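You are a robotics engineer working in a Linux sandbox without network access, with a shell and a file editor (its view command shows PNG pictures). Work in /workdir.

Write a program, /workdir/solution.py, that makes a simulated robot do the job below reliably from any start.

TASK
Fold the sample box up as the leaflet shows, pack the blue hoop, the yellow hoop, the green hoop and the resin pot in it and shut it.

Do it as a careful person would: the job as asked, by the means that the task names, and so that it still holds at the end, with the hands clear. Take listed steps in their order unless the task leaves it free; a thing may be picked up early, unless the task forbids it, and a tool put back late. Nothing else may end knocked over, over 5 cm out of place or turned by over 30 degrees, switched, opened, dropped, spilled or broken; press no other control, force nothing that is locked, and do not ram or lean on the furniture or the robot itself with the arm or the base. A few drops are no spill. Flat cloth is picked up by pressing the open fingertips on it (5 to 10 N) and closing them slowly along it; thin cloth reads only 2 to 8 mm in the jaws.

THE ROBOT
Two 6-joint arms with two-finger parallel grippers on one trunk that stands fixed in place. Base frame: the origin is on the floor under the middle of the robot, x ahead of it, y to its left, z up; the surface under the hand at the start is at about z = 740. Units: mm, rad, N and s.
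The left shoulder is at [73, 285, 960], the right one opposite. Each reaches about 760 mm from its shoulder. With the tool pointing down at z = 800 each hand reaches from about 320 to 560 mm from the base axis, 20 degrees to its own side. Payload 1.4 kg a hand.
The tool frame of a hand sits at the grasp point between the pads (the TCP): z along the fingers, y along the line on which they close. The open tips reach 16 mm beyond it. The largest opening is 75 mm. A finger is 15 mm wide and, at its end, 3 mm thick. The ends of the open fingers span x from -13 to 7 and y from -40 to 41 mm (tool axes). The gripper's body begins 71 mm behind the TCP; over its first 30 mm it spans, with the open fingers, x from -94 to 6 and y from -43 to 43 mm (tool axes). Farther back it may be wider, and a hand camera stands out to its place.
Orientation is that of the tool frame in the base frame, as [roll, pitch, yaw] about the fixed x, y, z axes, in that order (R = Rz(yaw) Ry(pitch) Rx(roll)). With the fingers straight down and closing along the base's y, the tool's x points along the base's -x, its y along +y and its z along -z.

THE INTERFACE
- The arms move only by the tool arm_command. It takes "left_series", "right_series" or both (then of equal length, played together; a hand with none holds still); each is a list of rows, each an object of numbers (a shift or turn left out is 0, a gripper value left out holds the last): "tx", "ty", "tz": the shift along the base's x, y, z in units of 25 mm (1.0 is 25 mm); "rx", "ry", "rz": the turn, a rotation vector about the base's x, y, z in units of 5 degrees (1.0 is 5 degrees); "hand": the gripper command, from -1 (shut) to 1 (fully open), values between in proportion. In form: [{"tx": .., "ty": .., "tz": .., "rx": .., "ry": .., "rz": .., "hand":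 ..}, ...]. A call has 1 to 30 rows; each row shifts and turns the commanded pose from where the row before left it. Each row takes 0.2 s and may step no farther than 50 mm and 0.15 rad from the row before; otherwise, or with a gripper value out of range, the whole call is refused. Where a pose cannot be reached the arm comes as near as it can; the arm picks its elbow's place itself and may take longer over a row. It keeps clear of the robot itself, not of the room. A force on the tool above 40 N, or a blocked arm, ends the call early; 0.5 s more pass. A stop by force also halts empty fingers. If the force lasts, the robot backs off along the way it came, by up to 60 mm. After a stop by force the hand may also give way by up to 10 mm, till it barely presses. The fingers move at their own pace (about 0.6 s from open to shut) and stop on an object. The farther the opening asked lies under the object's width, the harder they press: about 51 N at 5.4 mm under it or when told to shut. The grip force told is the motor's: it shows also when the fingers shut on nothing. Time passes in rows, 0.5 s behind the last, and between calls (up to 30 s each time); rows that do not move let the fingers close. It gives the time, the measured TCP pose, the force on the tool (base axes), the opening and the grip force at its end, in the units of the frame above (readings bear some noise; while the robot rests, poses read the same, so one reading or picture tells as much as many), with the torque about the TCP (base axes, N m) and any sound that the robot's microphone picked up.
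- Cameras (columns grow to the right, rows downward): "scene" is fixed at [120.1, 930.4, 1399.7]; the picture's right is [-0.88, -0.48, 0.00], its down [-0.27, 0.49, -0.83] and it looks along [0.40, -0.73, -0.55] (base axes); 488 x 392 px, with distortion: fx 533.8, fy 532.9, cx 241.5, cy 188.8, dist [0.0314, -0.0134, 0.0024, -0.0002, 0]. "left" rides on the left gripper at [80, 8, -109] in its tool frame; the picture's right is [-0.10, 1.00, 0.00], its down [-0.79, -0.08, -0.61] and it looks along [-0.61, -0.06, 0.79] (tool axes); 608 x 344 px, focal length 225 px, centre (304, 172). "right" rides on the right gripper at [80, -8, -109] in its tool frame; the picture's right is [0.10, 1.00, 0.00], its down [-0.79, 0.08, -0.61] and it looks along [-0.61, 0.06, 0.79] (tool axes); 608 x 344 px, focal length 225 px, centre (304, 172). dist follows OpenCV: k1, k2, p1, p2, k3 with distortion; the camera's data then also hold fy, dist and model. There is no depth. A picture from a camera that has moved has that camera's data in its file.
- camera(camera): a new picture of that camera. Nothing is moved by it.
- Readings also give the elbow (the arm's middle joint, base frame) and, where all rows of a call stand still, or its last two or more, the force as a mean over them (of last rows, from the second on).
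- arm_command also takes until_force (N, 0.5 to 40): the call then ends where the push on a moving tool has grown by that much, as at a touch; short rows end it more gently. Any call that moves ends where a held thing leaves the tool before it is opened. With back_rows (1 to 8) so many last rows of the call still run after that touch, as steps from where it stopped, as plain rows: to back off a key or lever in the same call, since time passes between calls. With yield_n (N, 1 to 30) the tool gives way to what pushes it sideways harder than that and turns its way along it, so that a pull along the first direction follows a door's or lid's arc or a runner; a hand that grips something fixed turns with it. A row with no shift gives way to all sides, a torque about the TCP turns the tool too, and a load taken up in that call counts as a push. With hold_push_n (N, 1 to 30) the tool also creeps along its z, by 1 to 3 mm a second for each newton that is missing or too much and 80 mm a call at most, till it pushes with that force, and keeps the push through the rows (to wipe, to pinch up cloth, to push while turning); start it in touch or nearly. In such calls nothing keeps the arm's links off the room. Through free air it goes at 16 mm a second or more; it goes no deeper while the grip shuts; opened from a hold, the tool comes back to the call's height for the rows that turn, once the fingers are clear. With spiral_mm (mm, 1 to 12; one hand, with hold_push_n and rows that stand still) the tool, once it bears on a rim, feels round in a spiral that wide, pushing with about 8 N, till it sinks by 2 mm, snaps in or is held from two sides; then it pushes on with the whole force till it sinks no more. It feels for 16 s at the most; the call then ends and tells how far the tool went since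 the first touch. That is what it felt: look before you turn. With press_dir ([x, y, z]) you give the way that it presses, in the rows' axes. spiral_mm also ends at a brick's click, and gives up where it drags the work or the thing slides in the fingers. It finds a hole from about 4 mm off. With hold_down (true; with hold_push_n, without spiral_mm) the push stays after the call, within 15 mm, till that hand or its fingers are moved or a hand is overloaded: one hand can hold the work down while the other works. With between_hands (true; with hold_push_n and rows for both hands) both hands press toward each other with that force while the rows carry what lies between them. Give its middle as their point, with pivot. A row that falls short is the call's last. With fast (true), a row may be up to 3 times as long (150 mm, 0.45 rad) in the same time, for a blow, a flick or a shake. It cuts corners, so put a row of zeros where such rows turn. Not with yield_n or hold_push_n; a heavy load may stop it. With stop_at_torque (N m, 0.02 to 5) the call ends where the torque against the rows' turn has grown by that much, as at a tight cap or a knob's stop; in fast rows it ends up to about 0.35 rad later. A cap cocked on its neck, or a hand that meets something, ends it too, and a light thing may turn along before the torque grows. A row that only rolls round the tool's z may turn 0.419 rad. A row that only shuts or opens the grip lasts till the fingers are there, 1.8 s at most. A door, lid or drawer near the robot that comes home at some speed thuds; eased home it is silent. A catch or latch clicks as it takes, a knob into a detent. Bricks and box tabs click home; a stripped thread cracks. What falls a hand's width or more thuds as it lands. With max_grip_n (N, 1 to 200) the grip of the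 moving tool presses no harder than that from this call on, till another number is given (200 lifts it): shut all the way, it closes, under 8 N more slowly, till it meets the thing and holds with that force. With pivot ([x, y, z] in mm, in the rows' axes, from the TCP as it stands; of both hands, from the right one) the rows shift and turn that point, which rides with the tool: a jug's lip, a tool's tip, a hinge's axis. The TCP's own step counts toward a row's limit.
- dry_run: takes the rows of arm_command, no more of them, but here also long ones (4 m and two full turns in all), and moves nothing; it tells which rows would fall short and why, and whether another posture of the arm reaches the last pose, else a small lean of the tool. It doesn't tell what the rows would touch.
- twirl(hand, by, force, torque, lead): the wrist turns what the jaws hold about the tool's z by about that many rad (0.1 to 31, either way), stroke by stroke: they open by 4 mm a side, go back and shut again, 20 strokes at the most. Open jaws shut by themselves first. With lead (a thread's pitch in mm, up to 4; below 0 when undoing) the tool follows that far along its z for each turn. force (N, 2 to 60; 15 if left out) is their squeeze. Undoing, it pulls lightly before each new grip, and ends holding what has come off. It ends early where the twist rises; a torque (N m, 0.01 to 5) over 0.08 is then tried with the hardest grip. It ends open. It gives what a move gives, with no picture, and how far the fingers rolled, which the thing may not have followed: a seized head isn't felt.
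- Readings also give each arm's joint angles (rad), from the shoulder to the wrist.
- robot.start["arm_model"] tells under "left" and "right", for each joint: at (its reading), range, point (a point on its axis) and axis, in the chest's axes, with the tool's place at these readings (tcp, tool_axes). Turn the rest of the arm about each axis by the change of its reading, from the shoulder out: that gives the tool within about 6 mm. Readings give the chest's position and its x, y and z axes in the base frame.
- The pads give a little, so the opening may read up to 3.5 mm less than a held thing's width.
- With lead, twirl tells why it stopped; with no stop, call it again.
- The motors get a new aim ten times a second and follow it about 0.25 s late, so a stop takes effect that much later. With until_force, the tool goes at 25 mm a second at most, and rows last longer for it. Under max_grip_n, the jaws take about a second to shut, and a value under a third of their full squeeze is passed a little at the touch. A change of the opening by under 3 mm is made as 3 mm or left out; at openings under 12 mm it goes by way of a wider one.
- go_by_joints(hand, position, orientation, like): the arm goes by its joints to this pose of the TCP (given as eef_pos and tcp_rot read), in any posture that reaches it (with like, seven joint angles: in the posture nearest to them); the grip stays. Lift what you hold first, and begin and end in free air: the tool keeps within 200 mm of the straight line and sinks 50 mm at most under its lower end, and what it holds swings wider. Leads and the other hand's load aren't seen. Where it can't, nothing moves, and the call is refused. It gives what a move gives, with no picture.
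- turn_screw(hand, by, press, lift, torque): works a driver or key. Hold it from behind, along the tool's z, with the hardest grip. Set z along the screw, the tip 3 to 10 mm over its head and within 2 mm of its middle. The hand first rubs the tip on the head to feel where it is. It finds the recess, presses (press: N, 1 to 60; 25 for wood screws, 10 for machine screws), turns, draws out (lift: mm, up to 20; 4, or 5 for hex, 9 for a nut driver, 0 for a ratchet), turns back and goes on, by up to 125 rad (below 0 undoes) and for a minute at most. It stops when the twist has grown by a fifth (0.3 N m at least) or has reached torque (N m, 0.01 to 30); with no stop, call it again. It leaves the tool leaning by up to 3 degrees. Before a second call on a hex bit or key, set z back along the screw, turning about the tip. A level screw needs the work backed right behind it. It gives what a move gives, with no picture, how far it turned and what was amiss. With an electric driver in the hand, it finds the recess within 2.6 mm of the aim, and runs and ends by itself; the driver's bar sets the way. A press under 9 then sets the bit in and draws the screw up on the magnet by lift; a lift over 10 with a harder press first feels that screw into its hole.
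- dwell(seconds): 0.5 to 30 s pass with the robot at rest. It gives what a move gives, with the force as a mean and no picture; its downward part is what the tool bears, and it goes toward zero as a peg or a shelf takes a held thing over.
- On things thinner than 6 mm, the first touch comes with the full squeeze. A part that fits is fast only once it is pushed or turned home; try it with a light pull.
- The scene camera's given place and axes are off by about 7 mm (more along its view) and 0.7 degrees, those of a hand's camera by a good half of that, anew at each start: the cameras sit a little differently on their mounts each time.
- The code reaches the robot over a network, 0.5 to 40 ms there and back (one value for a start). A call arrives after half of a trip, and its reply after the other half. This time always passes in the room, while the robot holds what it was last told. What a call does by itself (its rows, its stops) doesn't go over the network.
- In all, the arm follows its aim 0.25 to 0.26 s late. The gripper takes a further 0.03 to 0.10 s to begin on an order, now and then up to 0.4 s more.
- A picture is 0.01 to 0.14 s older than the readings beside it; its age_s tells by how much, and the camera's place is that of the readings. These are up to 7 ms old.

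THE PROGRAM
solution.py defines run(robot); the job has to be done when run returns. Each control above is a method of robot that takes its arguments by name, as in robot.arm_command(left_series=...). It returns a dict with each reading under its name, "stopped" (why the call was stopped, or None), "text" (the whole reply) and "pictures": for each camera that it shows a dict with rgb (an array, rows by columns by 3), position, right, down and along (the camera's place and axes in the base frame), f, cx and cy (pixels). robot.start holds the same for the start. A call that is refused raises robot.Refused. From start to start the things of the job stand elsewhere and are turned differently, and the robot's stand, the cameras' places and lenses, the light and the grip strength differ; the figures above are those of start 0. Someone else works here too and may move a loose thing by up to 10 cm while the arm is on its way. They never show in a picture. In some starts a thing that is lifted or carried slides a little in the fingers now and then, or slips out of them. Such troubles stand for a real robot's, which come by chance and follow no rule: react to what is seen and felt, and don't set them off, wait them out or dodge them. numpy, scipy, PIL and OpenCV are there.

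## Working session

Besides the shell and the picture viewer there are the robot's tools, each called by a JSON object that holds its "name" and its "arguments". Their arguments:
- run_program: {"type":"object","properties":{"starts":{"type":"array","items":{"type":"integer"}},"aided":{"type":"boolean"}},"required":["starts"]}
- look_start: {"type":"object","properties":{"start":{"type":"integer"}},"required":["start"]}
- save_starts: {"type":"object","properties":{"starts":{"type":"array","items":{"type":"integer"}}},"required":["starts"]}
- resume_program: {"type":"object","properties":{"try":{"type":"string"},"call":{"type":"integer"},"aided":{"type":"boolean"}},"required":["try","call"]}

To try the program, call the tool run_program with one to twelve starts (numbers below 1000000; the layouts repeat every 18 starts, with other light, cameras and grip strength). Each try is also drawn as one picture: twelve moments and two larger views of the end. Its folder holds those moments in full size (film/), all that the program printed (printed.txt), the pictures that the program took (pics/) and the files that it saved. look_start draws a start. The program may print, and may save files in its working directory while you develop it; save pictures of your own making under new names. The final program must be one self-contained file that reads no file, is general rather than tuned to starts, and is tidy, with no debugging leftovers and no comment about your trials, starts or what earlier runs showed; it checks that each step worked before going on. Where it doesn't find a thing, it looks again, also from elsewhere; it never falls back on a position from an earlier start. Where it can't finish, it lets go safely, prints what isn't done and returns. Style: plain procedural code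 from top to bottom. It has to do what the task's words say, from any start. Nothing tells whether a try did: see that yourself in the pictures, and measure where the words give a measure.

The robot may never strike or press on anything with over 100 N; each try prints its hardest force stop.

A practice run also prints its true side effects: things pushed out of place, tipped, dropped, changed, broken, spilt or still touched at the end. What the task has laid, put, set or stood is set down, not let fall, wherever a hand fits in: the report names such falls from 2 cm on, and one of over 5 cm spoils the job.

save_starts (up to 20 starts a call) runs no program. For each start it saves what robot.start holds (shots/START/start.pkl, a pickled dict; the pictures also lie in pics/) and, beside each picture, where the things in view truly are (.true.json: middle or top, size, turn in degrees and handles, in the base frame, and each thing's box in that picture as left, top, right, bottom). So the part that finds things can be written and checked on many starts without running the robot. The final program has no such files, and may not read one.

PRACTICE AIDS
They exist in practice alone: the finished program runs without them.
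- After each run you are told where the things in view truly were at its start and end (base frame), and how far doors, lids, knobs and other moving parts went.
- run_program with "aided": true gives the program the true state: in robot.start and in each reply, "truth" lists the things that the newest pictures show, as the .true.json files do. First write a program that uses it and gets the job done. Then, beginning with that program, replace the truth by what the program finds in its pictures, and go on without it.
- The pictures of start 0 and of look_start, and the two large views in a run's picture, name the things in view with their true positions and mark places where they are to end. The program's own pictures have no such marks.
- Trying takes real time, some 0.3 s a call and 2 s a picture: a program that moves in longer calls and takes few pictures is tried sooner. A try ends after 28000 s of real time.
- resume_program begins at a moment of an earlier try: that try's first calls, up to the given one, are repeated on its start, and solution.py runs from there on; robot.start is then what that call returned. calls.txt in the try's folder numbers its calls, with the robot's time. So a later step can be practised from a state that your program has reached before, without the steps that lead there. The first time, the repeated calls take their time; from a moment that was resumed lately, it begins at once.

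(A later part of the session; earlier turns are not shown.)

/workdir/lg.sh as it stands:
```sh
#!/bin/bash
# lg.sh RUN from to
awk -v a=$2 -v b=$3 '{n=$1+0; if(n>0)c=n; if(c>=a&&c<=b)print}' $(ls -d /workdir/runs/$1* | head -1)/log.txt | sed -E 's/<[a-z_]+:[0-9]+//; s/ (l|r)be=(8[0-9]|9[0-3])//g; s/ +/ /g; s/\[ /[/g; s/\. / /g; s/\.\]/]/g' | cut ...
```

```bash
cd /workdir; ./lg.sh 096_start0 266 425 230 | grep -v -E 'travel|make_up|CHOOSE|rise:' | sed -n '1,200p' | grep -E 'LOOK|roll_front|seat_tabs|bear_down|press:|let_go' | cut -c1-215 | tail -75
```

```text
266 LOOK r observe:905 True 216 1.00 [408.2 73.1 -7 ] err [-0.8 0.7 0.2] rfe=80/84
275 LOOK l observe:905 True 247 1.00 [442.6 71 -19.1] err [1.6 -1.3 1.1] rfe=80/84
278 LOOK r observe:905 True 147 1.00 [442.6 71.9 -19.8] err [1.6 -0.3 0.4] rfe=80/84
291 LOOK r observe:905 True 144 1.00 [437.6 72.4 -19.4] err [-1.4 0.1 -0.2] wt=12/12 rfe=80/84
304 LOOK r observe:905 True 153 1.00 [443.5 69.3 -19.2] err [0.5 -1 -0 ] wt=16/17 rfe=80/84
317 LOOK r observe:905 True 159 1.00 [456.8 61.7 -18.5] err [0.8 -1.5 -0.3] wt=20/20 rfe=80/84
330 LOOK r observe:905 True 148 1.00 [457.7 62.1 -18.2] err [1.8 -1.1 -0 ] wt=30/30 rfe=80/84
339 LOOK l observe:905 True 247 1.00 [439.4 69.7 -20 ] err [1.5 -0.6 0.2] rfe=79/84
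344 669s press:1156 R 5 [40 -45 2.9] e [-1.5 -0.1 -5.4] F [-1 -3 27] o0.0 g38 | iw=1 lfe=87 ls=83 rbe=79 rfe=84 rs=84 wt=30 
345 670s roll_front_wall:1404 L 2 [-182.7 -51.5 26.1] e [-2.6 2.3 -2.9] F [1 1 1] o0.0 g39 r [-1 -3 27] | iw=1 lfe=87 ls=83 rbe=79 rfe=84 rs=84 wt=30 
346 671s roll_front_wall:1405 L 1 [-177 -57.1 13.4] e [1.3 -0.9 1 ] F [1 1 1] o0.0 g40 r [-1 -4 26] | iw=1 lfe=87 ls=83 rbe=79 rfe=84 rs=84 wt=30 
347 675s roll_front_wall:1407 L 18 [-125.4 -57.1 57.1] e [-2.6 -2.7 0.8] F [-2 1 -3] o0.0 g40 r [-1 -2 25] | fw=21 iw=7 lfe=87 ls=83 rbe=78 rfe=84 rs=84 wt=55 
348 679s roll_front_wall:1407 L 15 [-64.9 -57 61.2] e [-3.8 -3.2 0 ] F [-4 -1 2] o55.0 g0 r [-1 -2 25] | fw=91 iw=7 lfe=97 ls=83 rbe=78 rfe=97 rs=84 wt=55 
349 682s roll_front_wall:1407 L 13 [-59.5 -57 24.9] e [-9.1 -4.8 2.2] F [2 0 4] o26.2 g1 r [-1 -2 25] | fw=89 iw=59 lfe=90 ls=90 rbe=78 rfe=90 rs=90 wt=97 tab(-42.1,4.2) 
350 683s roll_front_wall:1407 L 4 [-65 -57 22.1] e [-1.5 -5.3 6.7] F [-1 0 4] o18.0 g12 r [0 -3 24] | fw=89 iw=63 lfe=90 ls=90 rbe=78 rfe=90 rs=90 wt=96 tab(-44.8,3.1) 
352 685s bear_down:1378 L 1 [-65 -57 18.1] e [-1.9 -5.6 9.1] F [-5 5 16] o16.6 g44 r [0 -3 25] | fw=90 iw=71 lfe=90 ls=89 rbe=78 rfe=90 rs=89 wt=90 tab(-45.8,2.9) 
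353 686s bear_down:1378 L 1 [-65 -57 15.8] e [-2 -5.8 11 ] F [-8 8 21] o16.4 g43 r [1 -4 25] | fw=90 iw=72 lfe=90 ls=89 rbe=78 rfe=90 rs=89 wt=89 tab(-45.9,2.9) 
354 686s bear_down:1378 L 1 [-65 -57 14.4] e [-2.2 -5.9 12.2] F [-6 9 23] o16.4 g43 r [-1 -3 24] | fw=90 iw=72 lfe=90 ls=89 rbe=78 rfe=90 rs=89 wt=89 tab(-46.0,2.9) 
355 687s bear_down:1378 L 1 [-65 -57 13.4] e [-2.4 -6 13 ] F [-7 11 24] o16.4 g42 r [0 -3 24] | fw=90 iw=73 lfe=90 ls=89 rbe=78 rfe=90 rs=89 wt=88 tab(-46.2,2.9) 
356 688s bear_down:1378 L 1 [-65 -57 12.4] e [-2.3 -5.9 14.1] F [-7 8 22] o16.4 g43 r [1 -2 25] | fw=90 iw=74 lfe=90 ls=89 rbe=78 rfe=90 rs=89 wt=88 tab(-46.3,2.9) 
357 689s bear_down:1378 L 1 [-65 -57 11.2] e [-2.4 -6.1 15.2] F [-7 12 27] o16.4 g43 r [-0 -5 25] | fw=90 iw=74 lfe=90 ls=89 rbe=78 rfe=90 rs=89 wt=87 tab(-46.4,2.9) 
358 689s bear_down:1378 L 1 [-65 -57 10.2] e [-2.4 -6.4 16.1] F [-7 13 29] o16.2 g42 r [1 -4 25] | fw=90 iw=75 lfe=90 ls=89 rbe=78 rfe=90 rs=89 wt=86 tab(-46.6,2.9) 
360 691s bear_down:1378 L 1 [-65 -57 9.2] e [-2.5 -6.8 17 ] F [-5 13 28] o16.4 g31 r [1 -4 26] | fw=90 iw=76 lfe=90 ls=89 rbe=78 rfe=90 rs=89 wt=86 tab(-46.7,2.9) 
361 692s bear_down:1378 L 1 [-65 -57 8.2] e [-2.8 -7 17.5] F [-5 14 29] o16.2 g31 r [-0 -3 26] | fw=90 iw=76 lfe=90 ls=89 rbe=78 rfe=90 rs=89 wt=86 tab(-46.8,2.9) 
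362 692s bear_down:1378 L 1 [-65 -57 7.2] e [-3.3 -6.9 17.3] F [-4 15 31] o16.2 g31 r [0 -4 25] | fw=90 iw=76 lfe=90 ls=89 rbe=78 rfe=90 rs=89 wt=86 tab(-46.8,2.9) 
363 693s seat_tabs:1389 L 3 [-65 -57 22.1] e [-1.1 -6.2 6.6] F [-2 2 3] o16.0 g29 r [-0 -4 26] | fw=90 iw=78 lfe=90 ls=89 rbe=78 rfe=90 rs=89 wt=84 tab(-47.3,2.9) 
365 695s bear_down:1378 L 1 [-65 -57 18.1] e [-1.6 -5.8 9.2] F [-6 5 16] o15.4 g51 r [0 -3 25] | fw=90 iw=81 lfe=90 ls=89 rbe=78 rfe=90 rs=89 wt=82 tab(-48.2,2.9) 
366 696s bear_down:1378 L 1 [-65 -57 15.4] e [-1.9 -6 11.6] F [-4 5 18] o15.2 g52 r [-0 -3 24] | fw=90 iw=82 lfe=90 ls=89 rbe=78 rfe=90 rs=89 wt=82 tab(-48.4,2.8) 
367 697s bear_down:1378 L 1 [-65 -57 13] e [-2 -6.4 13.7] F [-7 9 23] o15.2 g51 r [-1 -4 25] | fw=90 iw=83 lfe=90 ls=89 rbe=78 rfe=90 rs=89 wt=81 tab(-48.6,2.8) 
368 698s bear_down:1378 L 1 [-65 -57 11.6] e [-2.3 -6.6 14.9] F [-6 11 27] o15.2 g51 r [-0 -4 25] | fw=90 iw=84 lfe=90 ls=89 rbe=78 rfe=90 rs=89 wt=81 tab(-48.9,2.8) 
369 698s bear_down:1378 L 1 [-65 -57 10.6] e [-2.5 -6.8 15.8] F [-7 12 26] o15.0 g51 r [-0 -4 26] | fw=90 iw=84 lfe=90 ls=89 rbe=78 rfe=90 rs=89 wt=80 tab(-49.0,2.8) 
370 699s bear_down:1378 L 1 [-65 -57 9.6] e [-2.7 -6.8 16.7] F [-5 12 28] o14.8 g51 r [0 -4 26] | fw=90 iw=85 lfe=90 ls=89 rbe=78 rfe=90 rs=89 wt=80 tab(-49.2,2.8) 
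371 700s bear_down:1378 L 1 [-65 -57 8.6] e [-2.9 -7 16.9] F [-7 13 28] o14.8 g51 r [1 -4 25] | fw=90 iw=85 lfe=90 ls=89 rbe=78 rfe=90 rs=89 wt=80 tab(-49.5,2.8) 
372 700s bear_down:1378 L 1 [-65 -57 7.6] e [-3.2 -7.1 17.6] F [-7 13 29] o14.6 g51 r [1 -5 25] | fw=90 iw=86 lfe=90 ls=89 rbe=78 rfe=90 rs=89 wt=79 tab(-49.6,2.8) 
374 702s bear_down:1378 L 1 [-65 -57 6.6] e [-3.2 -7.9 18.7] F [-4 14 29] o15.2 g18 r [0 -3 26] | fw=90 iw=86 lfe=90 ls=89 rbe=78 rfe=90 rs=89 wt=79 tab(-49.8,2.8) 
375 703s bear_down:1378 L 1 [-65 -57 5.6] e [-3.6 -7.9 18.6] F [-5 15 30] o15.2 g19 r [-0 -4 26] | fw=90 iw=87 lfe=90 ls=89 rbe=78 rfe=90 rs=89 wt=79 tab(-49.8,2.8) 
376 703s bear_down:1378 L 1 [-65 -57 4.6] e [-3.8 -8 19 ] F [-5 16 30] o15.2 g19 r [1 -4 26] | fw=90 iw=87 lfe=90 ls=89 rbe=78 rfe=90 rs=89 wt=78 tab(-49.9,2.8) 
377 704s bear_down:1378 L 1 [-65 -57 3.6] e [-3.8 -8.3 19.7] F [-5 15 30] o15.2 g19 r [1 -3 26] | fw=90 iw=87 lfe=90 ls=89 rbe=78 rfe=90 rs=89 wt=78 tab(-49.9,2.8) 
378 705s bear_down:1378 L 1 [-65 -57 2.6] e [-4.5 -8.9 19.3] F [-5 16 30] o15.2 g19 r [1 -5 26] | fw=90 iw=87 lfe=90 ls=89 rbe=78 rfe=90 rs=89 wt=78 tab(-50.0,2.8) 
379 706s bear_down:1378 L 1 [-65 -57 1.6] e [-4.6 -8.9 19.5] F [-6 16 31] o15.4 g19 r [1 -4 25] | fw=90 iw=87 lfe=90 ls=89 rbe=78 rfe=90 rs=89 wt=78 tab(-50.0,2.8) 
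380 707s bear_down:1378 L 1 [-65 -57 0.6] e [-4.5 -9.3 20 ] F [-8 17 32] o15.2 g24 r [-0 -4 25] | fw=90 iw=88 lfe=90 ls=89 rbe=78 rfe=90 rs=89 wt=78 tab(-50.2,2.8) 
381 708s bear_down:1378 L 1 [-65 -57 -0.4] e [-4.7 -9.3 21.1] F [-7 17 33] o15.2 g24 r [-0 -4 26] | fw=90 iw=88 lfe=90 ls=89 rbe=78 rfe=90 rs=89 wt=78 tab(-50.2,2.8) 
382 710s seat_tabs:1389 L 5 [-65 -57 22.1] e [-0.9 -6.3 5 ] F [1 -1 0] o14.4 g13 r [-0 -3 25] | fw=90 iw=92 lfe=90 ls=89 rbe=78 rfe=90 rs=89 wt=76 tab(-52.1,2.8) 
384 712s bear_down:1378 L 1 [-65 -57 18.1] e [-4.3 -6.3 7.4] F [-3 5 9] o10.0 g9 r [0 -1 7] | fw=90 iw=108 lfe=90 ls=88 rbe=78 rfe=90 rs=88 wt=70 tab(-61.1,2.4) 
385 713s bear_down:1378 L 1 [-65 -57 14.1] e [-4.6 -7.3 10.1] F [-2 7 14] o10.0 g9 r [0 -1 6] | fw=90 iw=108 lfe=90 ls=88 rbe=78 rfe=90 rs=88 wt=70 tab(-61.1,2.4) 
386 713s bear_down:1378 L 1 [-65 -57 10.8] e [-4.6 -8.2 11 ] F [-2 6 14] o10.0 g9 r [1 -1 6] | fw=90 iw=108 lfe=90 ls=88 rbe=78 rfe=90 rs=88 wt=70 tab(-61.1,2.4) 
387 714s bear_down:1378 L 1 [-65 -57 7.6] e [-4.9 -8.6 13.2] F [-3 7 20] o10.0 g9 r [1 -1 4] | fw=90 iw=109 lfe=90 ls=88 rbe=78 rfe=90 rs=88 wt=70 tab(-61.2,2.4) 
388 715s bear_down:1378 L 1 [-65 -57 5.6] e [-5.1 -8.7 14.7] F [-4 8 27] o10.0 g8 r [1 -1 5] | fw=90 iw=109 lfe=90 ls=88 rbe=78 rfe=90 rs=88 wt=70 tab(-61.3,2.4) 
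389 716s bear_down:1378 L 1 [-65 -57 4.6] e [-5 -8.6 15.6] F [-5 6 28] o10.0 g9 r [1 -1 5] | fw=90 iw=109 lfe=90 ls=88 rbe=78 rfe=90 rs=88 wt=70 tab(-61.2,2.4) 
390 716s bear_down:1378 L 1 [-65 -57 3.6] e [-5.1 -8.7 15.9] F [-6 7 30] o10.0 g8 r [1 -1 5] | fw=90 iw=109 lfe=90 ls=88 rbe=78 rfe=90 rs=88 wt=70 tab(-61.2,2.4) 
392 718s bear_down:1378 L 1 [-65 -57 2.6] e [-5.3 -5.7 11.7] F [-7 -0 31] o12.4 g0 r [1 -0 5] | fw=90 iw=110 lfe=90 ls=88 rbe=78 rfe=90 rs=88 wt=69 tab(-61.2,2.4) 
393 719s bear_down:1378 L 1 [-65 -57 1.6] e [-5.8 -5.3 11.8] F [-5 -0 31] o12.4 g0 r [1 -0 4] | fw=90 iw=109 lfe=90 ls=88 rbe=78 rfe=90 rs=88 wt=69 tab(-61.1,2.4) 
394 720s bear_down:1378 L 1 [-65 -57 0.6] e [-6.3 -5.6 11.9] F [-5 -0 30] o12.4 g0 r [1 -1 5] | fw=90 iw=109 lfe=90 ls=88 rbe=78 rfe=90 rs=88 wt=69 tab(-61.1,2.4) 
395 720s bear_down:1378 L 1 [-65 -57 -0.4] e [-6.6 -5.7 12.5] F [-5 1 32] o12.4 g0 r [1 -1 4] | fw=90 iw=109 lfe=90 ls=88 rbe=78 rfe=90 rs=88 wt=69 tab(-61.2,2.4) 
396 721s bear_down:1378 L 1 [-65 -57 -1.4] e [-6.5 -5.6 13 ] F [-5 -1 34] o12.4 g0 r [1 -0 4] | fw=90 iw=109 lfe=90 ls=88 rbe=78 rfe=90 rs=88 wt=69 tab(-61.2,2.4) 
397 723s seat_tabs:1389 L 5 [-65 -57 22.1] e [-1.7 -4.7 1.1] F [0 -2 -3] o13.2 g2 r [1 -2 7] | bw=1 fw=89 iw=104 lfe=90 ls=88 rbe=78 rfe=90 rs=88 wt=69 tab(-57.1,2.9) 
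399 724s bear_down:1378 L 1 [-65 -57 18.1] e [-2.8 -4.2 3.4] F [-1 -0 1] o11.0 g4 r [0 -1 3] | bw=1 fw=90 iw=106 lfe=90 ls=88 rbe=78 rfe=90 rs=88 wt=70 tab(-59.5,2.5) stopped in row 1 (left hand): the held thing lef
401 727s bear_down:1378 L 1 [-67.8 -61.2 17.4] e [-0.8 -1 1.9] F [-2 1 6] o11.2 g5 r [1 -3 23] | fw=90 iw=106 lfe=90 ls=88 rbe=76 rfe=90 rs=88 wt=70 tab(-59.5,2.5) 
402 727s bear_down:1378 L 1 [-67.8 -61.2 13.4] e [-1.4 -1.8 4.7] F [-2 4 10] o11.4 g6 r [-0 -2 22] | fw=90 iw=106 lfe=90 ls=88 rbe=76 rfe=90 rs=88 wt=70 tab(-59.5,2.5) 
403 728s bear_down:1378 L 1 [-67.8 -61.2 9.5] e [-1.7 -2.1 7.5] F [-5 4 21] o11.2 g5 r [0 -2 22] | fw=90 iw=106 lfe=90 ls=88 rbe=76 rfe=90 rs=88 wt=70 tab(-59.6,2.5) 
404 730s bear_down:1378 L 1 [-67.8 -61.2 7.8] e [-1.6 -2 10.8] F [-2 -0 8] o11.0 g5 r [0 -2 7] | fw=90 iw=106 lfe=90 ls=88 rbe=76 rfe=90 rs=88 wt=70 tab(-59.7,2.5) stopped in row 1 (left hand): the held thing left t
406 732s bear_down:1378 L 1 [-69.4 -63.2 14.6] e [0.1 0.6 3 ] F [-2 1 20] o11.0 g5 r [-1 -2 27] | fw=90 iw=107 lfe=90 ls=88 rbe=75 rfe=90 rs=88 wt=70 tab(-59.8,2.5) 
407 732s bear_down:1378 L 1 [-69.4 -63.2 12.5] e [-0.1 0.7 4.7] F [-2 1 23] o11.0 g4 r [-0 -3 28] | fw=90 iw=107 lfe=90 ls=88 rbe=75 rfe=90 rs=88 wt=70 tab(-59.8,2.5) 
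408 733s bear_down:1378 L 1 [-69.4 -63.2 11.1] e [-0.2 0.2 5.9] F [-5 3 24] o11.0 g5 r [-1 -2 27] | fw=90 iw=107 lfe=90 ls=88 rbe=75 rfe=90 rs=88 wt=70 tab(-59.8,2.5) 
409 734s bear_down:1378 L 1 [-69.4 -63.2 10 ] e [-0.3 0 6.8] F [-5 4 28] o11.0 g5 r [-1 -2 27] | fw=90 iw=107 lfe=90 ls=88 rbe=75 rfe=90 rs=88 wt=70 tab(-59.8,2.4) 
410 735s bear_down:1378 L 1 [-69.4 -63.2 9 ] e [-0.7 0.2 6.8] F [-5 3 30] o11.0 g5 r [-1 -3 28] | fw=90 iw=107 lfe=90 ls=88 rbe=75 rfe=90 rs=88 wt=70 tab(-59.8,2.4) 
412 738s bear_down:1378 L 1 [-69.4 -63.2 5 ] e [-3 1.1 7.4] F [-4 0 32] o13.6 g0 r [-2 -3 28] | fw=90 iw=106 lfe=90 ls=88 rbe=75 rfe=90 rs=88 wt=70 tab(-59.8,2.4) 
413 739s bear_down:1378 L 1 [-69.4 -63.2 4 ] e [-3 0.9 7.8] F [-5 0 34] o13.6 g0 r [-0 -2 27] | fw=90 iw=106 lfe=90 ls=88 rbe=75 rfe=90 rs=88 wt=70 tab(-59.8,2.4) 
414 740s seat_tabs:1389 L 4 [-65 -57 22.1] e [-1.5 0.2 -2.4] F [1 -1 -1] o14.0 g0 r [-1 -3 28] | fw=90 iw=107 lfe=90 ls=88 rbe=74 rfe=90 rs=88 wt=70 tab(-59.8,2.5) 
417 745s let_go:390 R 11 [38.9 -45.3 75 ] e [0.4 -3.8 -4.2] F [-1 -0 -2] o0.0 g37 | fw=52 iw=64 lfe=88 ls=83 rbe=74 rfe=86 rs=84 wt=50 
421 LOOK l observe:905 True 265 1.00 [438.8 69.3 -20.4] err [-1.2 -1 -0.2] fw=47/52 wt=56/50 iw=55/64 rfe=79/86/74
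```

```bash
cd /workdir; for r in 096_start1 096_start3 096_start4 096_start7 096_start9 096_start10 096_start11 096_start14 095_start6 095_start16 094_start5; do echo == $r; grep -E '^[0-9]+ [0-9]+s (roll_front_wall|seat_tabs|bear_down)' runs/$r/log.txt | sed -E 's/<[a-z_]+:[0-9]+//; s/ (l|r)(b|f)e=[0-9]+//g; s/ +/ /g; s/\[ /[/g; s/\. / /g; s/\.\]/]/g; s/^([0-9]+) [0-9]+s [a-z_]+:[0-9]+/\1/; s/ (l|r) \[[^]]*\]//' | awk 'NR==5||NR==6{print} {a[NR]=$0} END{print "  n="NR; for(i=NR-2;i<NR;i++) if(i>6) print a[i]}' | cut -c1-165; done
```

```text
== 096_start1
376 L 13 [-59.5 -57 24.9] e [-7.7 2.6 -3.5] F [1 1 5] o25.2 g7 | fw=89 iw=74 ls=89 rs=89 wt=88 tab(-47.7,2.9) 
377 L 4 [-65 -57 22.1] e [0.7 1.7 -1.3] F [-1 1 1] o16.6 g12 | fw=89 iw=87 ls=88 rs=88 wt=80 tab(-51.3,2.8) 
  n=22
394 L 1 [-65 -57 14.1] e [-4.2 0.6 -0.8] F [0 1 3] o9.9 g2 | fw=90 iw=106 ls=88 rs=88 wt=73 tab(-62.0,2.0) 
395 L 1 [-65 -57 10.1] e [-4.1 1 0.8] F [-2 0 13] o10.1 g3 | fw=90 iw=99 ls=89 rs=89 wt=80 tab(-61.9,1.2) heard: click, click 
== 096_start3
406 L 13 [-59.5 -57 24.9] e [-3.4 0.2 2.4] F [3 4 9] o27.3 g7 | fw=90 iw=102 ls=86 rs=86 wt=50 tab(-40.0,10.3) 
407 L 4 [-65 -57 22.1] e [1.1 -1.1 3 ] F [1 2 4] o15.9 g9 | fw=89 iw=112 ls=87 rs=87 wt=53 tab(-51.2,5.9) 
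  n=15
416 L 1 [-67.4 -59.3 9.2] e [-0.5 -1.1 6.6] F [-1 3 23] o9.3 g7 | fw=90 iw=103 ls=89 rs=89 wt=77 tab(-62.7,1.5) 
417 L 1 [-67.4 -59.3 8.2] e [-0.5 -1 7.3] F [-1 3 25] o9.3 g6 | fw=90 iw=100 ls=89 rs=89 wt=80 tab(-62.7,1.2) heard: click, click 
== 096_start4
359 L 13 [-59.5 -57 24.9] e [-6.2 -1.8 0.1] F [2 -1 2] o26.3 g2 | fw=88 iw=94 ls=87 rs=87 wt=65 tab(-45.5,6.7) 
360 L 4 [-65 -57 22.1] e [-0.5 -2.1 2.8] F [0 -0 0] o11.8 g4 | fw=90 iw=113 ls=88 rs=88 wt=61 tab(-58.0,3.6) 
  n=22
377 L 1 [-65 -57 6.1] e [-4.4 -3.4 8.1] F [-2 2 19] o9.2 g5 | fw=90 iw=108 ls=88 rs=88 wt=72 tab(-62.8,2.0) 
378 L 1 [-65 -57 3.8] e [-4.9 -3.4 9.2] F [-3 2 22] o9.2 g4 | fw=90 iw=100 ls=89 rs=89 wt=80 tab(-62.8,1.2) heard: click, click 
== 096_start7
375 L 13 [-59.5 -57 24.9] e [-7.6 -5.2 1.7] F [2 -1 3] o25.6 g1 | fw=88 iw=74 ls=89 rs=89 wt=86 tab(-45.5,4.1) 
376 L 4 [-65 -57 22.1] e [-0.4 -4.8 4.4] F [1 1 2] o14.8 g9 | fw=89 iw=90 ls=88 rs=88 wt=78 tab(-52.4,2.8) 
  n=25
396 L 1 [-65 -57 10.1] e [-2.7 -3.6 6.2] F [-3 2 12] o9.3 g6 | fw=90 iw=106 ls=88 rs=88 wt=74 tab(-62.7,1.9) 
397 L 1 [-65 -57 6.4] e [-3 -3.5 8 ] F [-4 2 21] o9.3 g6 | fw=90 iw=100 ls=89 rs=89 wt=80 tab(-62.7,1.2) heard: click, click 
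== 096_start9
363 L 13 [-59.5 -57 24.9] e [-6.6 0.2 -0.9] F [1 1 7] o28.2 g9 | fw=89 iw=109 ls=86 rs=86 wt=47 tab(-43.9,9.5) 
364 L 4 [-65 -57 22.1] e [-1.6 -0.2 2 ] F [-3 1 2] o12.2 g12 | fw=90 iw=123 ls=87 rs=87 wt=49 tab(-56.8,4.9) 
  n=14
372 L 1 [-69.1 -60.2 10.3] e [-0.8 -0 5.3] F [-2 1 22] o9.8 g4 | fw=90 iw=108 ls=88 rs=88 wt=72 tab(-62.4,2.1) 
373 L 1 [-69.1 -60.2 9.1] e [-1.2 0.1 5.4] F [-2 1 24] o9.8 g3 | fw=90 iw=100 ls=89 rs=89 wt=80 tab(-62.8,1.2) heard: click, click 
== 096_start10
362 L 13 [-59.5 -57 24.9] e [-7.3 -7.3 5.2] F [-1 -0 1] o25.9 g2 | fw=89 iw=104 ls=87 rs=87 wt=52 tab(-44.0,8.8) stopped in row 13 (left hand): the held thing left t
364 L 5 [-65 -57 22.1] e [-2.9 -3.6 3.3] F [1 -2 0] o11.0 g7 | fw=90 iw=122 ls=88 rs=88 wt=52 tab(-58.8,4.3) 
  n=34
395 L 1 [-65 -57 7.5] e [-5.9 -0 5.6] F [-3 2 21] o9.4 g8 | fw=90 iw=107 ls=88 rs=88 wt=74 tab(-62.8,1.9) 
396 L 1 [-65 -57 5.7] e [-6 0.1 6.8] F [-4 4 24] o9.4 g7 | fw=90 iw=100 ls=89 rs=89 wt=81 tab(-62.7,1.1) heard: click, click 
== 096_start11
381 L 13 [-59.5 -57 24.9] e [-4 -2.8 3.3] F [3 2 10] o28.3 g13 | fw=90 iw=101 ls=86 rs=86 wt=47 tab(-37.9,11.9) 
382 L 4 [-65 -57 22.1] e [1.4 -2.9 3.7] F [-0 -1 3] o18.8 g10 | fw=89 iw=110 ls=87 rs=87 wt=50 tab(-46.8,7.8) 
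  n=14
389 L 1 [-67.8 -61.7 10 ] e [-0.8 0.4 5.5] F [-4 1 21] o9.9 g5 | fw=90 iw=111 ls=88 rs=88 wt=68 tab(-62.2,2.5) 
390 L 1 [-67.8 -61.7 8.5] e [-1.1 0.2 5.4] F [-3 1 22] o9.9 g5 | fw=90 iw=100 ls=89 rs=89 wt=80 tab(-62.7,1.1) heard: click, click 
== 096_start14
350 L 13 [-59.5 -57 24.9] e [-7 -7.1 4.6] F [2 1 6] o25.8 g3 | fw=90 iw=100 ls=86 rs=86 wt=54 tab(-41.8,9.0) 
351 L 4 [-65 -57 22.1] e [-3.4 -6.6 6.3] F [-0 -1 1] o9.7 g7 | fw=90 iw=120 ls=88 rs=88 wt=57 tab(-60.7,3.7) stopped in row 4 (left hand): the held thing left the to
  n=14
358 L 1 [-68.4 -63.6 10.8] e [-2.5 -2.9 9.8] F [-2 4 22] o9.4 g7 | fw=90 iw=103 ls=89 rs=89 wt=77 tab(-62.7,1.5) 
359 L 1 [-68.4 -63.6 9.6] e [-2.4 -2.7 10.5] F [-3 3 25] o9.4 g6 | fw=90 iw=100 ls=89 rs=89 wt=80 tab(-62.7,1.2) heard: click, click 
== 095_start6
401 L 13 [-59.5 -57 24.9] e [-8.6 -3.2 0 ] F [2 -1 3] o25.8 g2 | fw=89 iw=95 ls=88 rs=88 wt=67 tab(-48.2,5.4) 
402 L 4 [-65 -57 22.1] e [-2.4 -1.9 1.7] F [0 -0 1] o9.2 g22 | fw=90 iw=115 ls=88 rs=88 wt=65 tab(-62.8,2.9) 
  n=12
407 L 1 [-65 -57 7.5] e [-4 -4.5 7.3] F [-1 1 18] o10.2 g4 | fw=90 iw=99 ls=89 rs=89 wt=80 tab(-61.8,1.2) 
408 L 1 [-65 -57 5.4] e [-3 -4.6 10.8] F [-1 -0 8] o10.0 g4 | fw=90 iw=99 ls=89 rs=89 wt=81 tab(-61.8,1.1) heard: click, click stopped in row 1 (left hand): the held
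== 095_start16
316 L 13 [-59.5 -57 24.9] e [-5 -1.6 -0.2] F [2 -1 4] o26.0 g1 | fw=89 iw=65 ls=90 rs=90 wt=95 tab(-45.2,3.1) 
317 L 4 [-65 -57 22.1] e [3.3 -2 3.9] F [1 -0 2] o18.7 g11 | fw=89 iw=68 ls=89 rs=89 wt=92 tab(-46.0,3.0) 
  n=19
331 L 1 [-65 -57 18.1] e [-0.6 -3.1 6.1] F [-1 2 7] o9.9 g4 | fw=90 iw=100 ls=89 rs=89 wt=79 tab(-62.0,1.3) 
332 L 1 [-65 -57 14.1] e [-0.5 -3.4 9.1] F [-3 2 17] o9.9 g4 | fw=90 iw=99 ls=89 rs=89 wt=80 tab(-61.8,1.2) heard: click, click 
== 094_start5
350 L 13 [-59.5 -57 24.9] e [-5.5 -6 11.9] F [4 8 18] o31.5 g14 | fw=89 iw=105 ls=84 rs=83 wt=27 tab(-29.8,23.2) 
351 L 4 [-65 -57 22.1] e [2.8 -6.2 10.3] F [-2 5 10] o24.7 g11 | fw=89 iw=107 ls=85 rs=85 wt=35 tab(-35.3,16.5) 
  n=43
392 L 1 [-65 -57 3] e [-4.1 -0.6 8.1] F [-5 2 26] o9.5 g5 | fw=90 iw=109 ls=88 rs=88 wt=71 tab(-62.5,2.1) 
393 L 1 [-65 -57 2] e [-4.2 -0.7 8.7] F [-4 1 28] o9.5 g5 | fw=90 iw=105 ls=89 rs=88 wt=75 tab(-62.4,1.7) 
```

```bash
cd /workdir; f(){ grep -E '^[0-9]+ [0-9]+s [a-z_]+:[0-9]+<?(roll_front_wall|seat_tabs|bear_down)?' runs/$1/log.txt | awk -v a=$2 -v b=$3 '$1>=a&&$1<=b' | sed -E 's/<[a-z_]+:[0-9]+//; s/ (l|r)(b|f)e=[0-9]+//g; s/ +/ /g; s/\[ /[/g; s/\. / /g; s/\.\]/]/g; s/^([0-9]+) [0-9]+s ([a-z]{4})[a-z_]*:[0-9]+/\1 \2/; s/ (l|r) \[[^]]*\]//;s/ (l|r)s=[0-9]+//g' | cut -c1-170; }; f 096_start0 351 400 | grep -E 'grip|seat|rene'; echo; f 096_start1 377 396 | grep -E 'grip|seat|rene|click'; echo; f 096_start7 376 398 | grep -E 'grip|seat|rene|click'; echo;  f 095_start16 317 333 | grep -E 'grip|seat|rene|click'; echo;  f 096_start10 364 397 | grep -E 'grip|seat|rene|click'
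```

```text
351 grip L 1 [-65 -57 22.1] e [-1.1 -5.6 6.5] F [-5 2 5] o16.6 g44 | fw=90 iw=70 wt=90 tab(-45.5,2.9) 
359 grip L 1 [-65 -57 10.2] e [-2.5 -6.5 16.2] F [-4 12 27] o16.4 g31 | fw=90 iw=75 wt=86 tab(-46.7,2.9) 
363 seat L 3 [-65 -57 22.1] e [-1.1 -6.2 6.6] F [-2 2 3] o16.0 g29 | fw=90 iw=78 wt=84 tab(-47.3,2.9) 
364 grip L 1 [-65 -57 22.1] e [-1 -6 6.6] F [-5 2 2] o15.6 g51 | fw=90 iw=81 wt=82 tab(-48.0,2.8) 
373 grip L 1 [-65 -57 7.6] e [-2.9 -7.6 17.9] F [-6 15 29] o15.2 g18 | fw=90 iw=86 wt=79 tab(-49.7,2.8) 
382 seat L 5 [-65 -57 22.1] e [-0.9 -6.3 5 ] F [1 -1 0] o14.4 g13 | fw=90 iw=92 wt=76 tab(-52.1,2.8) 
383 grip L 1 [-65 -57 22.1] e [-3.5 -4.6 4.4] F [1 -1 0] o9.8 g8 | fw=90 iw=108 wt=70 tab(-61.1,2.4) stopped in row 1 (left hand): the held thing left the tool; the comma
391 grip L 1 [-65 -57 3.6] e [-5.4 -5.9 11.7] F [-6 -0 30] o12.4 g0 | fw=90 iw=110 wt=69 tab(-61.2,2.4) 
397 seat L 5 [-65 -57 22.1] e [-1.7 -4.7 1.1] F [0 -2 -3] o13.2 g2 | bw=1 fw=89 iw=104 wt=69 tab(-57.1,2.9) 
398 grip L 1 [-65 -57 22.1] e [-2.7 -5.1 1.9] F [1 -0 -3] o11.2 g5 | bw=1 fw=90 iw=106 wt=70 tab(-59.5,2.5) 
400 rene R 5 [40 -40.7 1.9] e [-0.5 -3.2 -4.5] F [-0 -3 24] o0.0 g38 | fw=90 iw=106 wt=70 tab(-59.5,2.5) 

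378 grip L 1 [-65 -57 22.1] e [-1.5 1.7 -1.2] F [-1 0 -0] o12.8 g4 | fw=90 iw=104 wt=70 tab(-58.1,2.6) stopped in row 1 (left hand): the held thing left the tool; the com
385 grip L 1 [-65 -57 5.1] e [-3.5 1 5.4] F [-4 -1 25] o13.5 g0 | fw=90 iw=108 wt=69 tab(-60.2,2.4) 
391 seat L 5 [-65 -57 22.1] e [-2.8 1.7 -2.7] F [2 -0 -3] o11.6 g2 | fw=90 iw=106 wt=70 tab(-59.2,2.5) 
392 grip L 1 [-65 -57 22.1] e [-3.9 1.9 -2.7] F [3 0 -3] o9.2 g10 | fw=90 iw=108 wt=72 tab(-62.7,2.1) 
395 bear L 1 [-65 -57 10.1] e [-4.1 1 0.8] F [-2 0 13] o10.1 g3 | fw=90 iw=99 wt=80 tab(-61.9,1.2) heard: click, click 
396 grip L 1 [-65 -57 10.1] e [-4.7 0.8 0.8] F [-2 -1 12] o12.9 g0 | fw=90 iw=99 wt=80 tab(-61.6,1.1) 

377 grip L 1 [-65 -57 22.1] e [-0.1 -4.2 4.2] F [-4 0 2] o12.5 g21 | fw=90 iw=101 wt=71 tab(-55.4,2.7) 
389 grip L 1 [-65 -57 3.3] e [-1.4 -2.8 9 ] F [-6 -2 30] o12.9 g1 | fw=90 iw=105 wt=70 tab(-58.2,2.6) 
392 seat L 5 [-65 -57 22.1] e [0.2 -1.4 -1.3] F [-0 -1 -3] o13.1 g2 | fw=89 iw=104 wt=70 tab(-57.4,2.8) 
393 grip L 1 [-65 -57 22.1] e [-1.1 -1.4 -1 ] F [2 -1 -4] o9.5 g6 | fw=90 iw=110 wt=69 tab(-62.3,2.4) 
397 bear L 1 [-65 -57 6.4] e [-3 -3.5 8 ] F [-4 2 21] o9.3 g6 | fw=90 iw=100 wt=80 tab(-62.7,1.2) heard: click, click 
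398 grip L 1 [-65 -57 6.4] e [-2.6 -1.1 5.5] F [-4 -1 20] o12.9 g0 | fw=91 iw=94 wt=85 tab(-61.6,0.5) 

318 grip L 1 [-65 -57 22.1] e [3.5 -1.9 3.7] F [-5 2 1] o17.2 g45 | fw=89 iw=74 wt=88 tab(-47.2,2.9) 
327 grip L 1 [-65 -57 8.1] e [3.4 -2.3 18.6] F [-3 1 2] o15.9 g28 | fw=90 iw=85 wt=80 tab(-49.6,2.8) left hand out of reach, approached as far as the arm can: row 1 (row 
329 seat L 4 [-65 -57 22.1] e [2.1 -2.6 4.8] F [-0 2 2] o14.6 g16 | fw=90 iw=92 wt=76 tab(-52.3,2.8) 
330 grip L 1 [-65 -57 22.1] e [0 -2.5 5 ] F [0 0 1] o9.9 g3 | fw=90 iw=106 wt=73 tab(-61.7,2.1) stopped in row 1 (left hand): the held thing left the tool; the commanded 
332 bear L 1 [-65 -57 14.1] e [-0.5 -3.4 9.1] F [-3 2 17] o9.9 g4 | fw=90 iw=99 wt=80 tab(-61.8,1.2) heard: click, click 
333 grip L 1 [-65 -57 14.1] e [-0.9 -2.7 11.2] F [-1 1 2] o12.7 g0 | fw=90 iw=98 wt=81 tab(-61.5,1.2) 

365 grip L 1 [-65 -57 22.1] e [-2.7 -4.1 3.2] F [1 -0 2] o10.6 g6 | fw=90 iw=121 wt=53 tab(-59.0,4.2) 
373 grip L 1 [-65 -57 4.1] e [-4.8 -3 8.7] F [-4 -4 29] o12.8 g0 | fw=91 iw=109 wt=69 tab(-61.0,2.4) 
376 seat L 4 [-65 -57 22.1] e [-2.9 0.1 -1.9] F [0 -2 -2] o11.7 g2 | fw=90 iw=115 wt=61 tab(-59.4,3.5) 
377 grip L 1 [-65 -57 22.1] e [-4.1 0.4 -1.6] F [3 -2 -1] o9.0 g9 | fw=90 iw=118 wt=62 tab(-62.7,3.2) 
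384 grip L 1 [-65 -57 4.8] e [-5.3 0.8 6.1] F [-4 -2 28] o12.8 g0 | fw=91 iw=110 wt=69 tab(-61.5,2.4) 
390 seat L 5 [-65 -57 22.1] e [-2.8 2.3 -4.1] F [-0 1 -2] o13.0 g2 | fw=90 iw=113 wt=61 tab(-57.7,3.6) 
391 grip L 1 [-65 -57 22.1] e [-4.1 2.5 -4.1] F [1 -1 -5] o9.2 g7 | fw=90 iw=117 wt=63 tab(-62.7,3.1) 
396 bear L 1 [-65 -57 5.7] e [-6 0.1 6.8] F [-4 4 24] o9.4 g7 | fw=90 iw=100 wt=81 tab(-62.7,1.1) heard: click, click 
397 grip L 1 [-65 -57 5.7] e [-5.4 2.8 2.6] F [-5 -0 21] o13.0 g0 | fw=91 iw=97 wt=82 tab(-61.5,0.9) 
```

```bash
cd /workdir; ./lg.sh 096_start13 285 400 230 | grep -v -E 'travel|make_up|CHOOSE|rise:' | grep -E 'LOOK|roll_front|seat_tabs|bear_down|press:|let_go|ERR|draw_back' | cut -c1-215 | head -40
```

```text
285 LOOK r observe:905 True 185 1.00 [407.4 134.4 -7 ] err [1.1 0.6 -0.5] rfe=87/89
294 LOOK l observe:905 True 259 1.00 [443.8 112.6 -19.1] err [1.7 -1 0.3]
297 LOOK r observe:905 True 135 0.99 [444.6 114.3 -19.8] err [2.5 0.7 -0.4]
310 LOOK r observe:905 True 136 1.00 [441.7 114.4 -19.3] err [-0.4 0.8 0.1] wt=14/13
323 LOOK r observe:905 True 148 0.99 [451.1 108.2 -19.8] err [2 -0.3 -0.4] wt=19/10 iw=0/10
336 LOOK r observe:905 True 146 0.99 [460.5 101.3 -19.5] err [1.5 -1.2 -0.1] wt=22/10 iw=0/15
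345 LOOK l observe:905 True 246 1.00 [439.4 110.9 -20.1] err [1.3 -0.7 0.3] wt=22/10 iw=0/15
350 674s press:1156 R 5 [40 -45 5] e [-2.6 -1.9 -8 ] F [-2 -4 25] o0.0 g39 | iw=15 lfe=88 ls=84 rfe=84 rs=83 wt=10 
351 675s roll_front_wall:1404 L 3 [-186.3 -51.5 18.4] e [-0.5 -1.9 1.6] F [-2 0 1] o0.0 g40 r [-1 -3 25] | iw=15 lfe=88 ls=84 rfe=84 rs=83 wt=10 
352 676s roll_front_wall:1405 L 1 [-180.7 -57.1 5.6] e [-2.4 2 -3 ] F [-10 11 20] o0.0 g40 r [-1 -4 25] | iw=15 lfe=88 ls=84 rfe=84 rs=83 wt=10 
353 677s roll_front_wall:1407 L 19 [-125.4 -57.1 57.1] e [-58.9 0.6 -54.4] F [1 1 0] o0.0 g0 r [1 -2 8] | iw=15 lfe=88 ls=84 rfe=84 rs=83 wt=10 stopped in row 4 (left hand): the force on the tool passed its limit at
ERR 354 {hand: way}, **options) File "solution.py", line 290, in drive raise RuntimeError(f'the arm was held up ({stop or "out of reach"})') RuntimeError: the arm was held up (stopped in row 4 (left hand): the force
356 681s draw_back:401 L 7 [-198.9 -39.9 82 ] e [5.8 1 0.8] F [0 -0 -2] o11.9 g0 r [0 -3 28] | fw=1 iw=15 lfe=88 ls=84 rfe=84 rs=83 wt=14 
358 684s draw_back:401 R 8 [37.5 -71.3 81.8] e [-2.2 -4.7 -9 ] F [-1 -0 -1] o11.9 g0 | iw=15 lfe=88 ls=84 rfe=84 rs=83 wt=14 
364 LOOK l observe:905 True 258 1.00 [433.7 96.4 -20.3] err [0.7 -3.3 0.1] fw=2/0 wt=-0/14 iw=32/15
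367 LOOK r observe:905 True 142 1.00 [434.7 101.2 -20.6] err [1.8 1.5 -0.2] wt=-1/14 iw=32/15
380 LOOK r observe:905 True 153 1.00 [439.8 97 -19.8] err [0.8 1.4 -0.4] wt=5/14 iw=31/18
393 LOOK r observe:905 True 154 1.00 [441.1 89 -19 ] err [1.2 -2.6 -0.6] wt=18/22 iw=32/22
```

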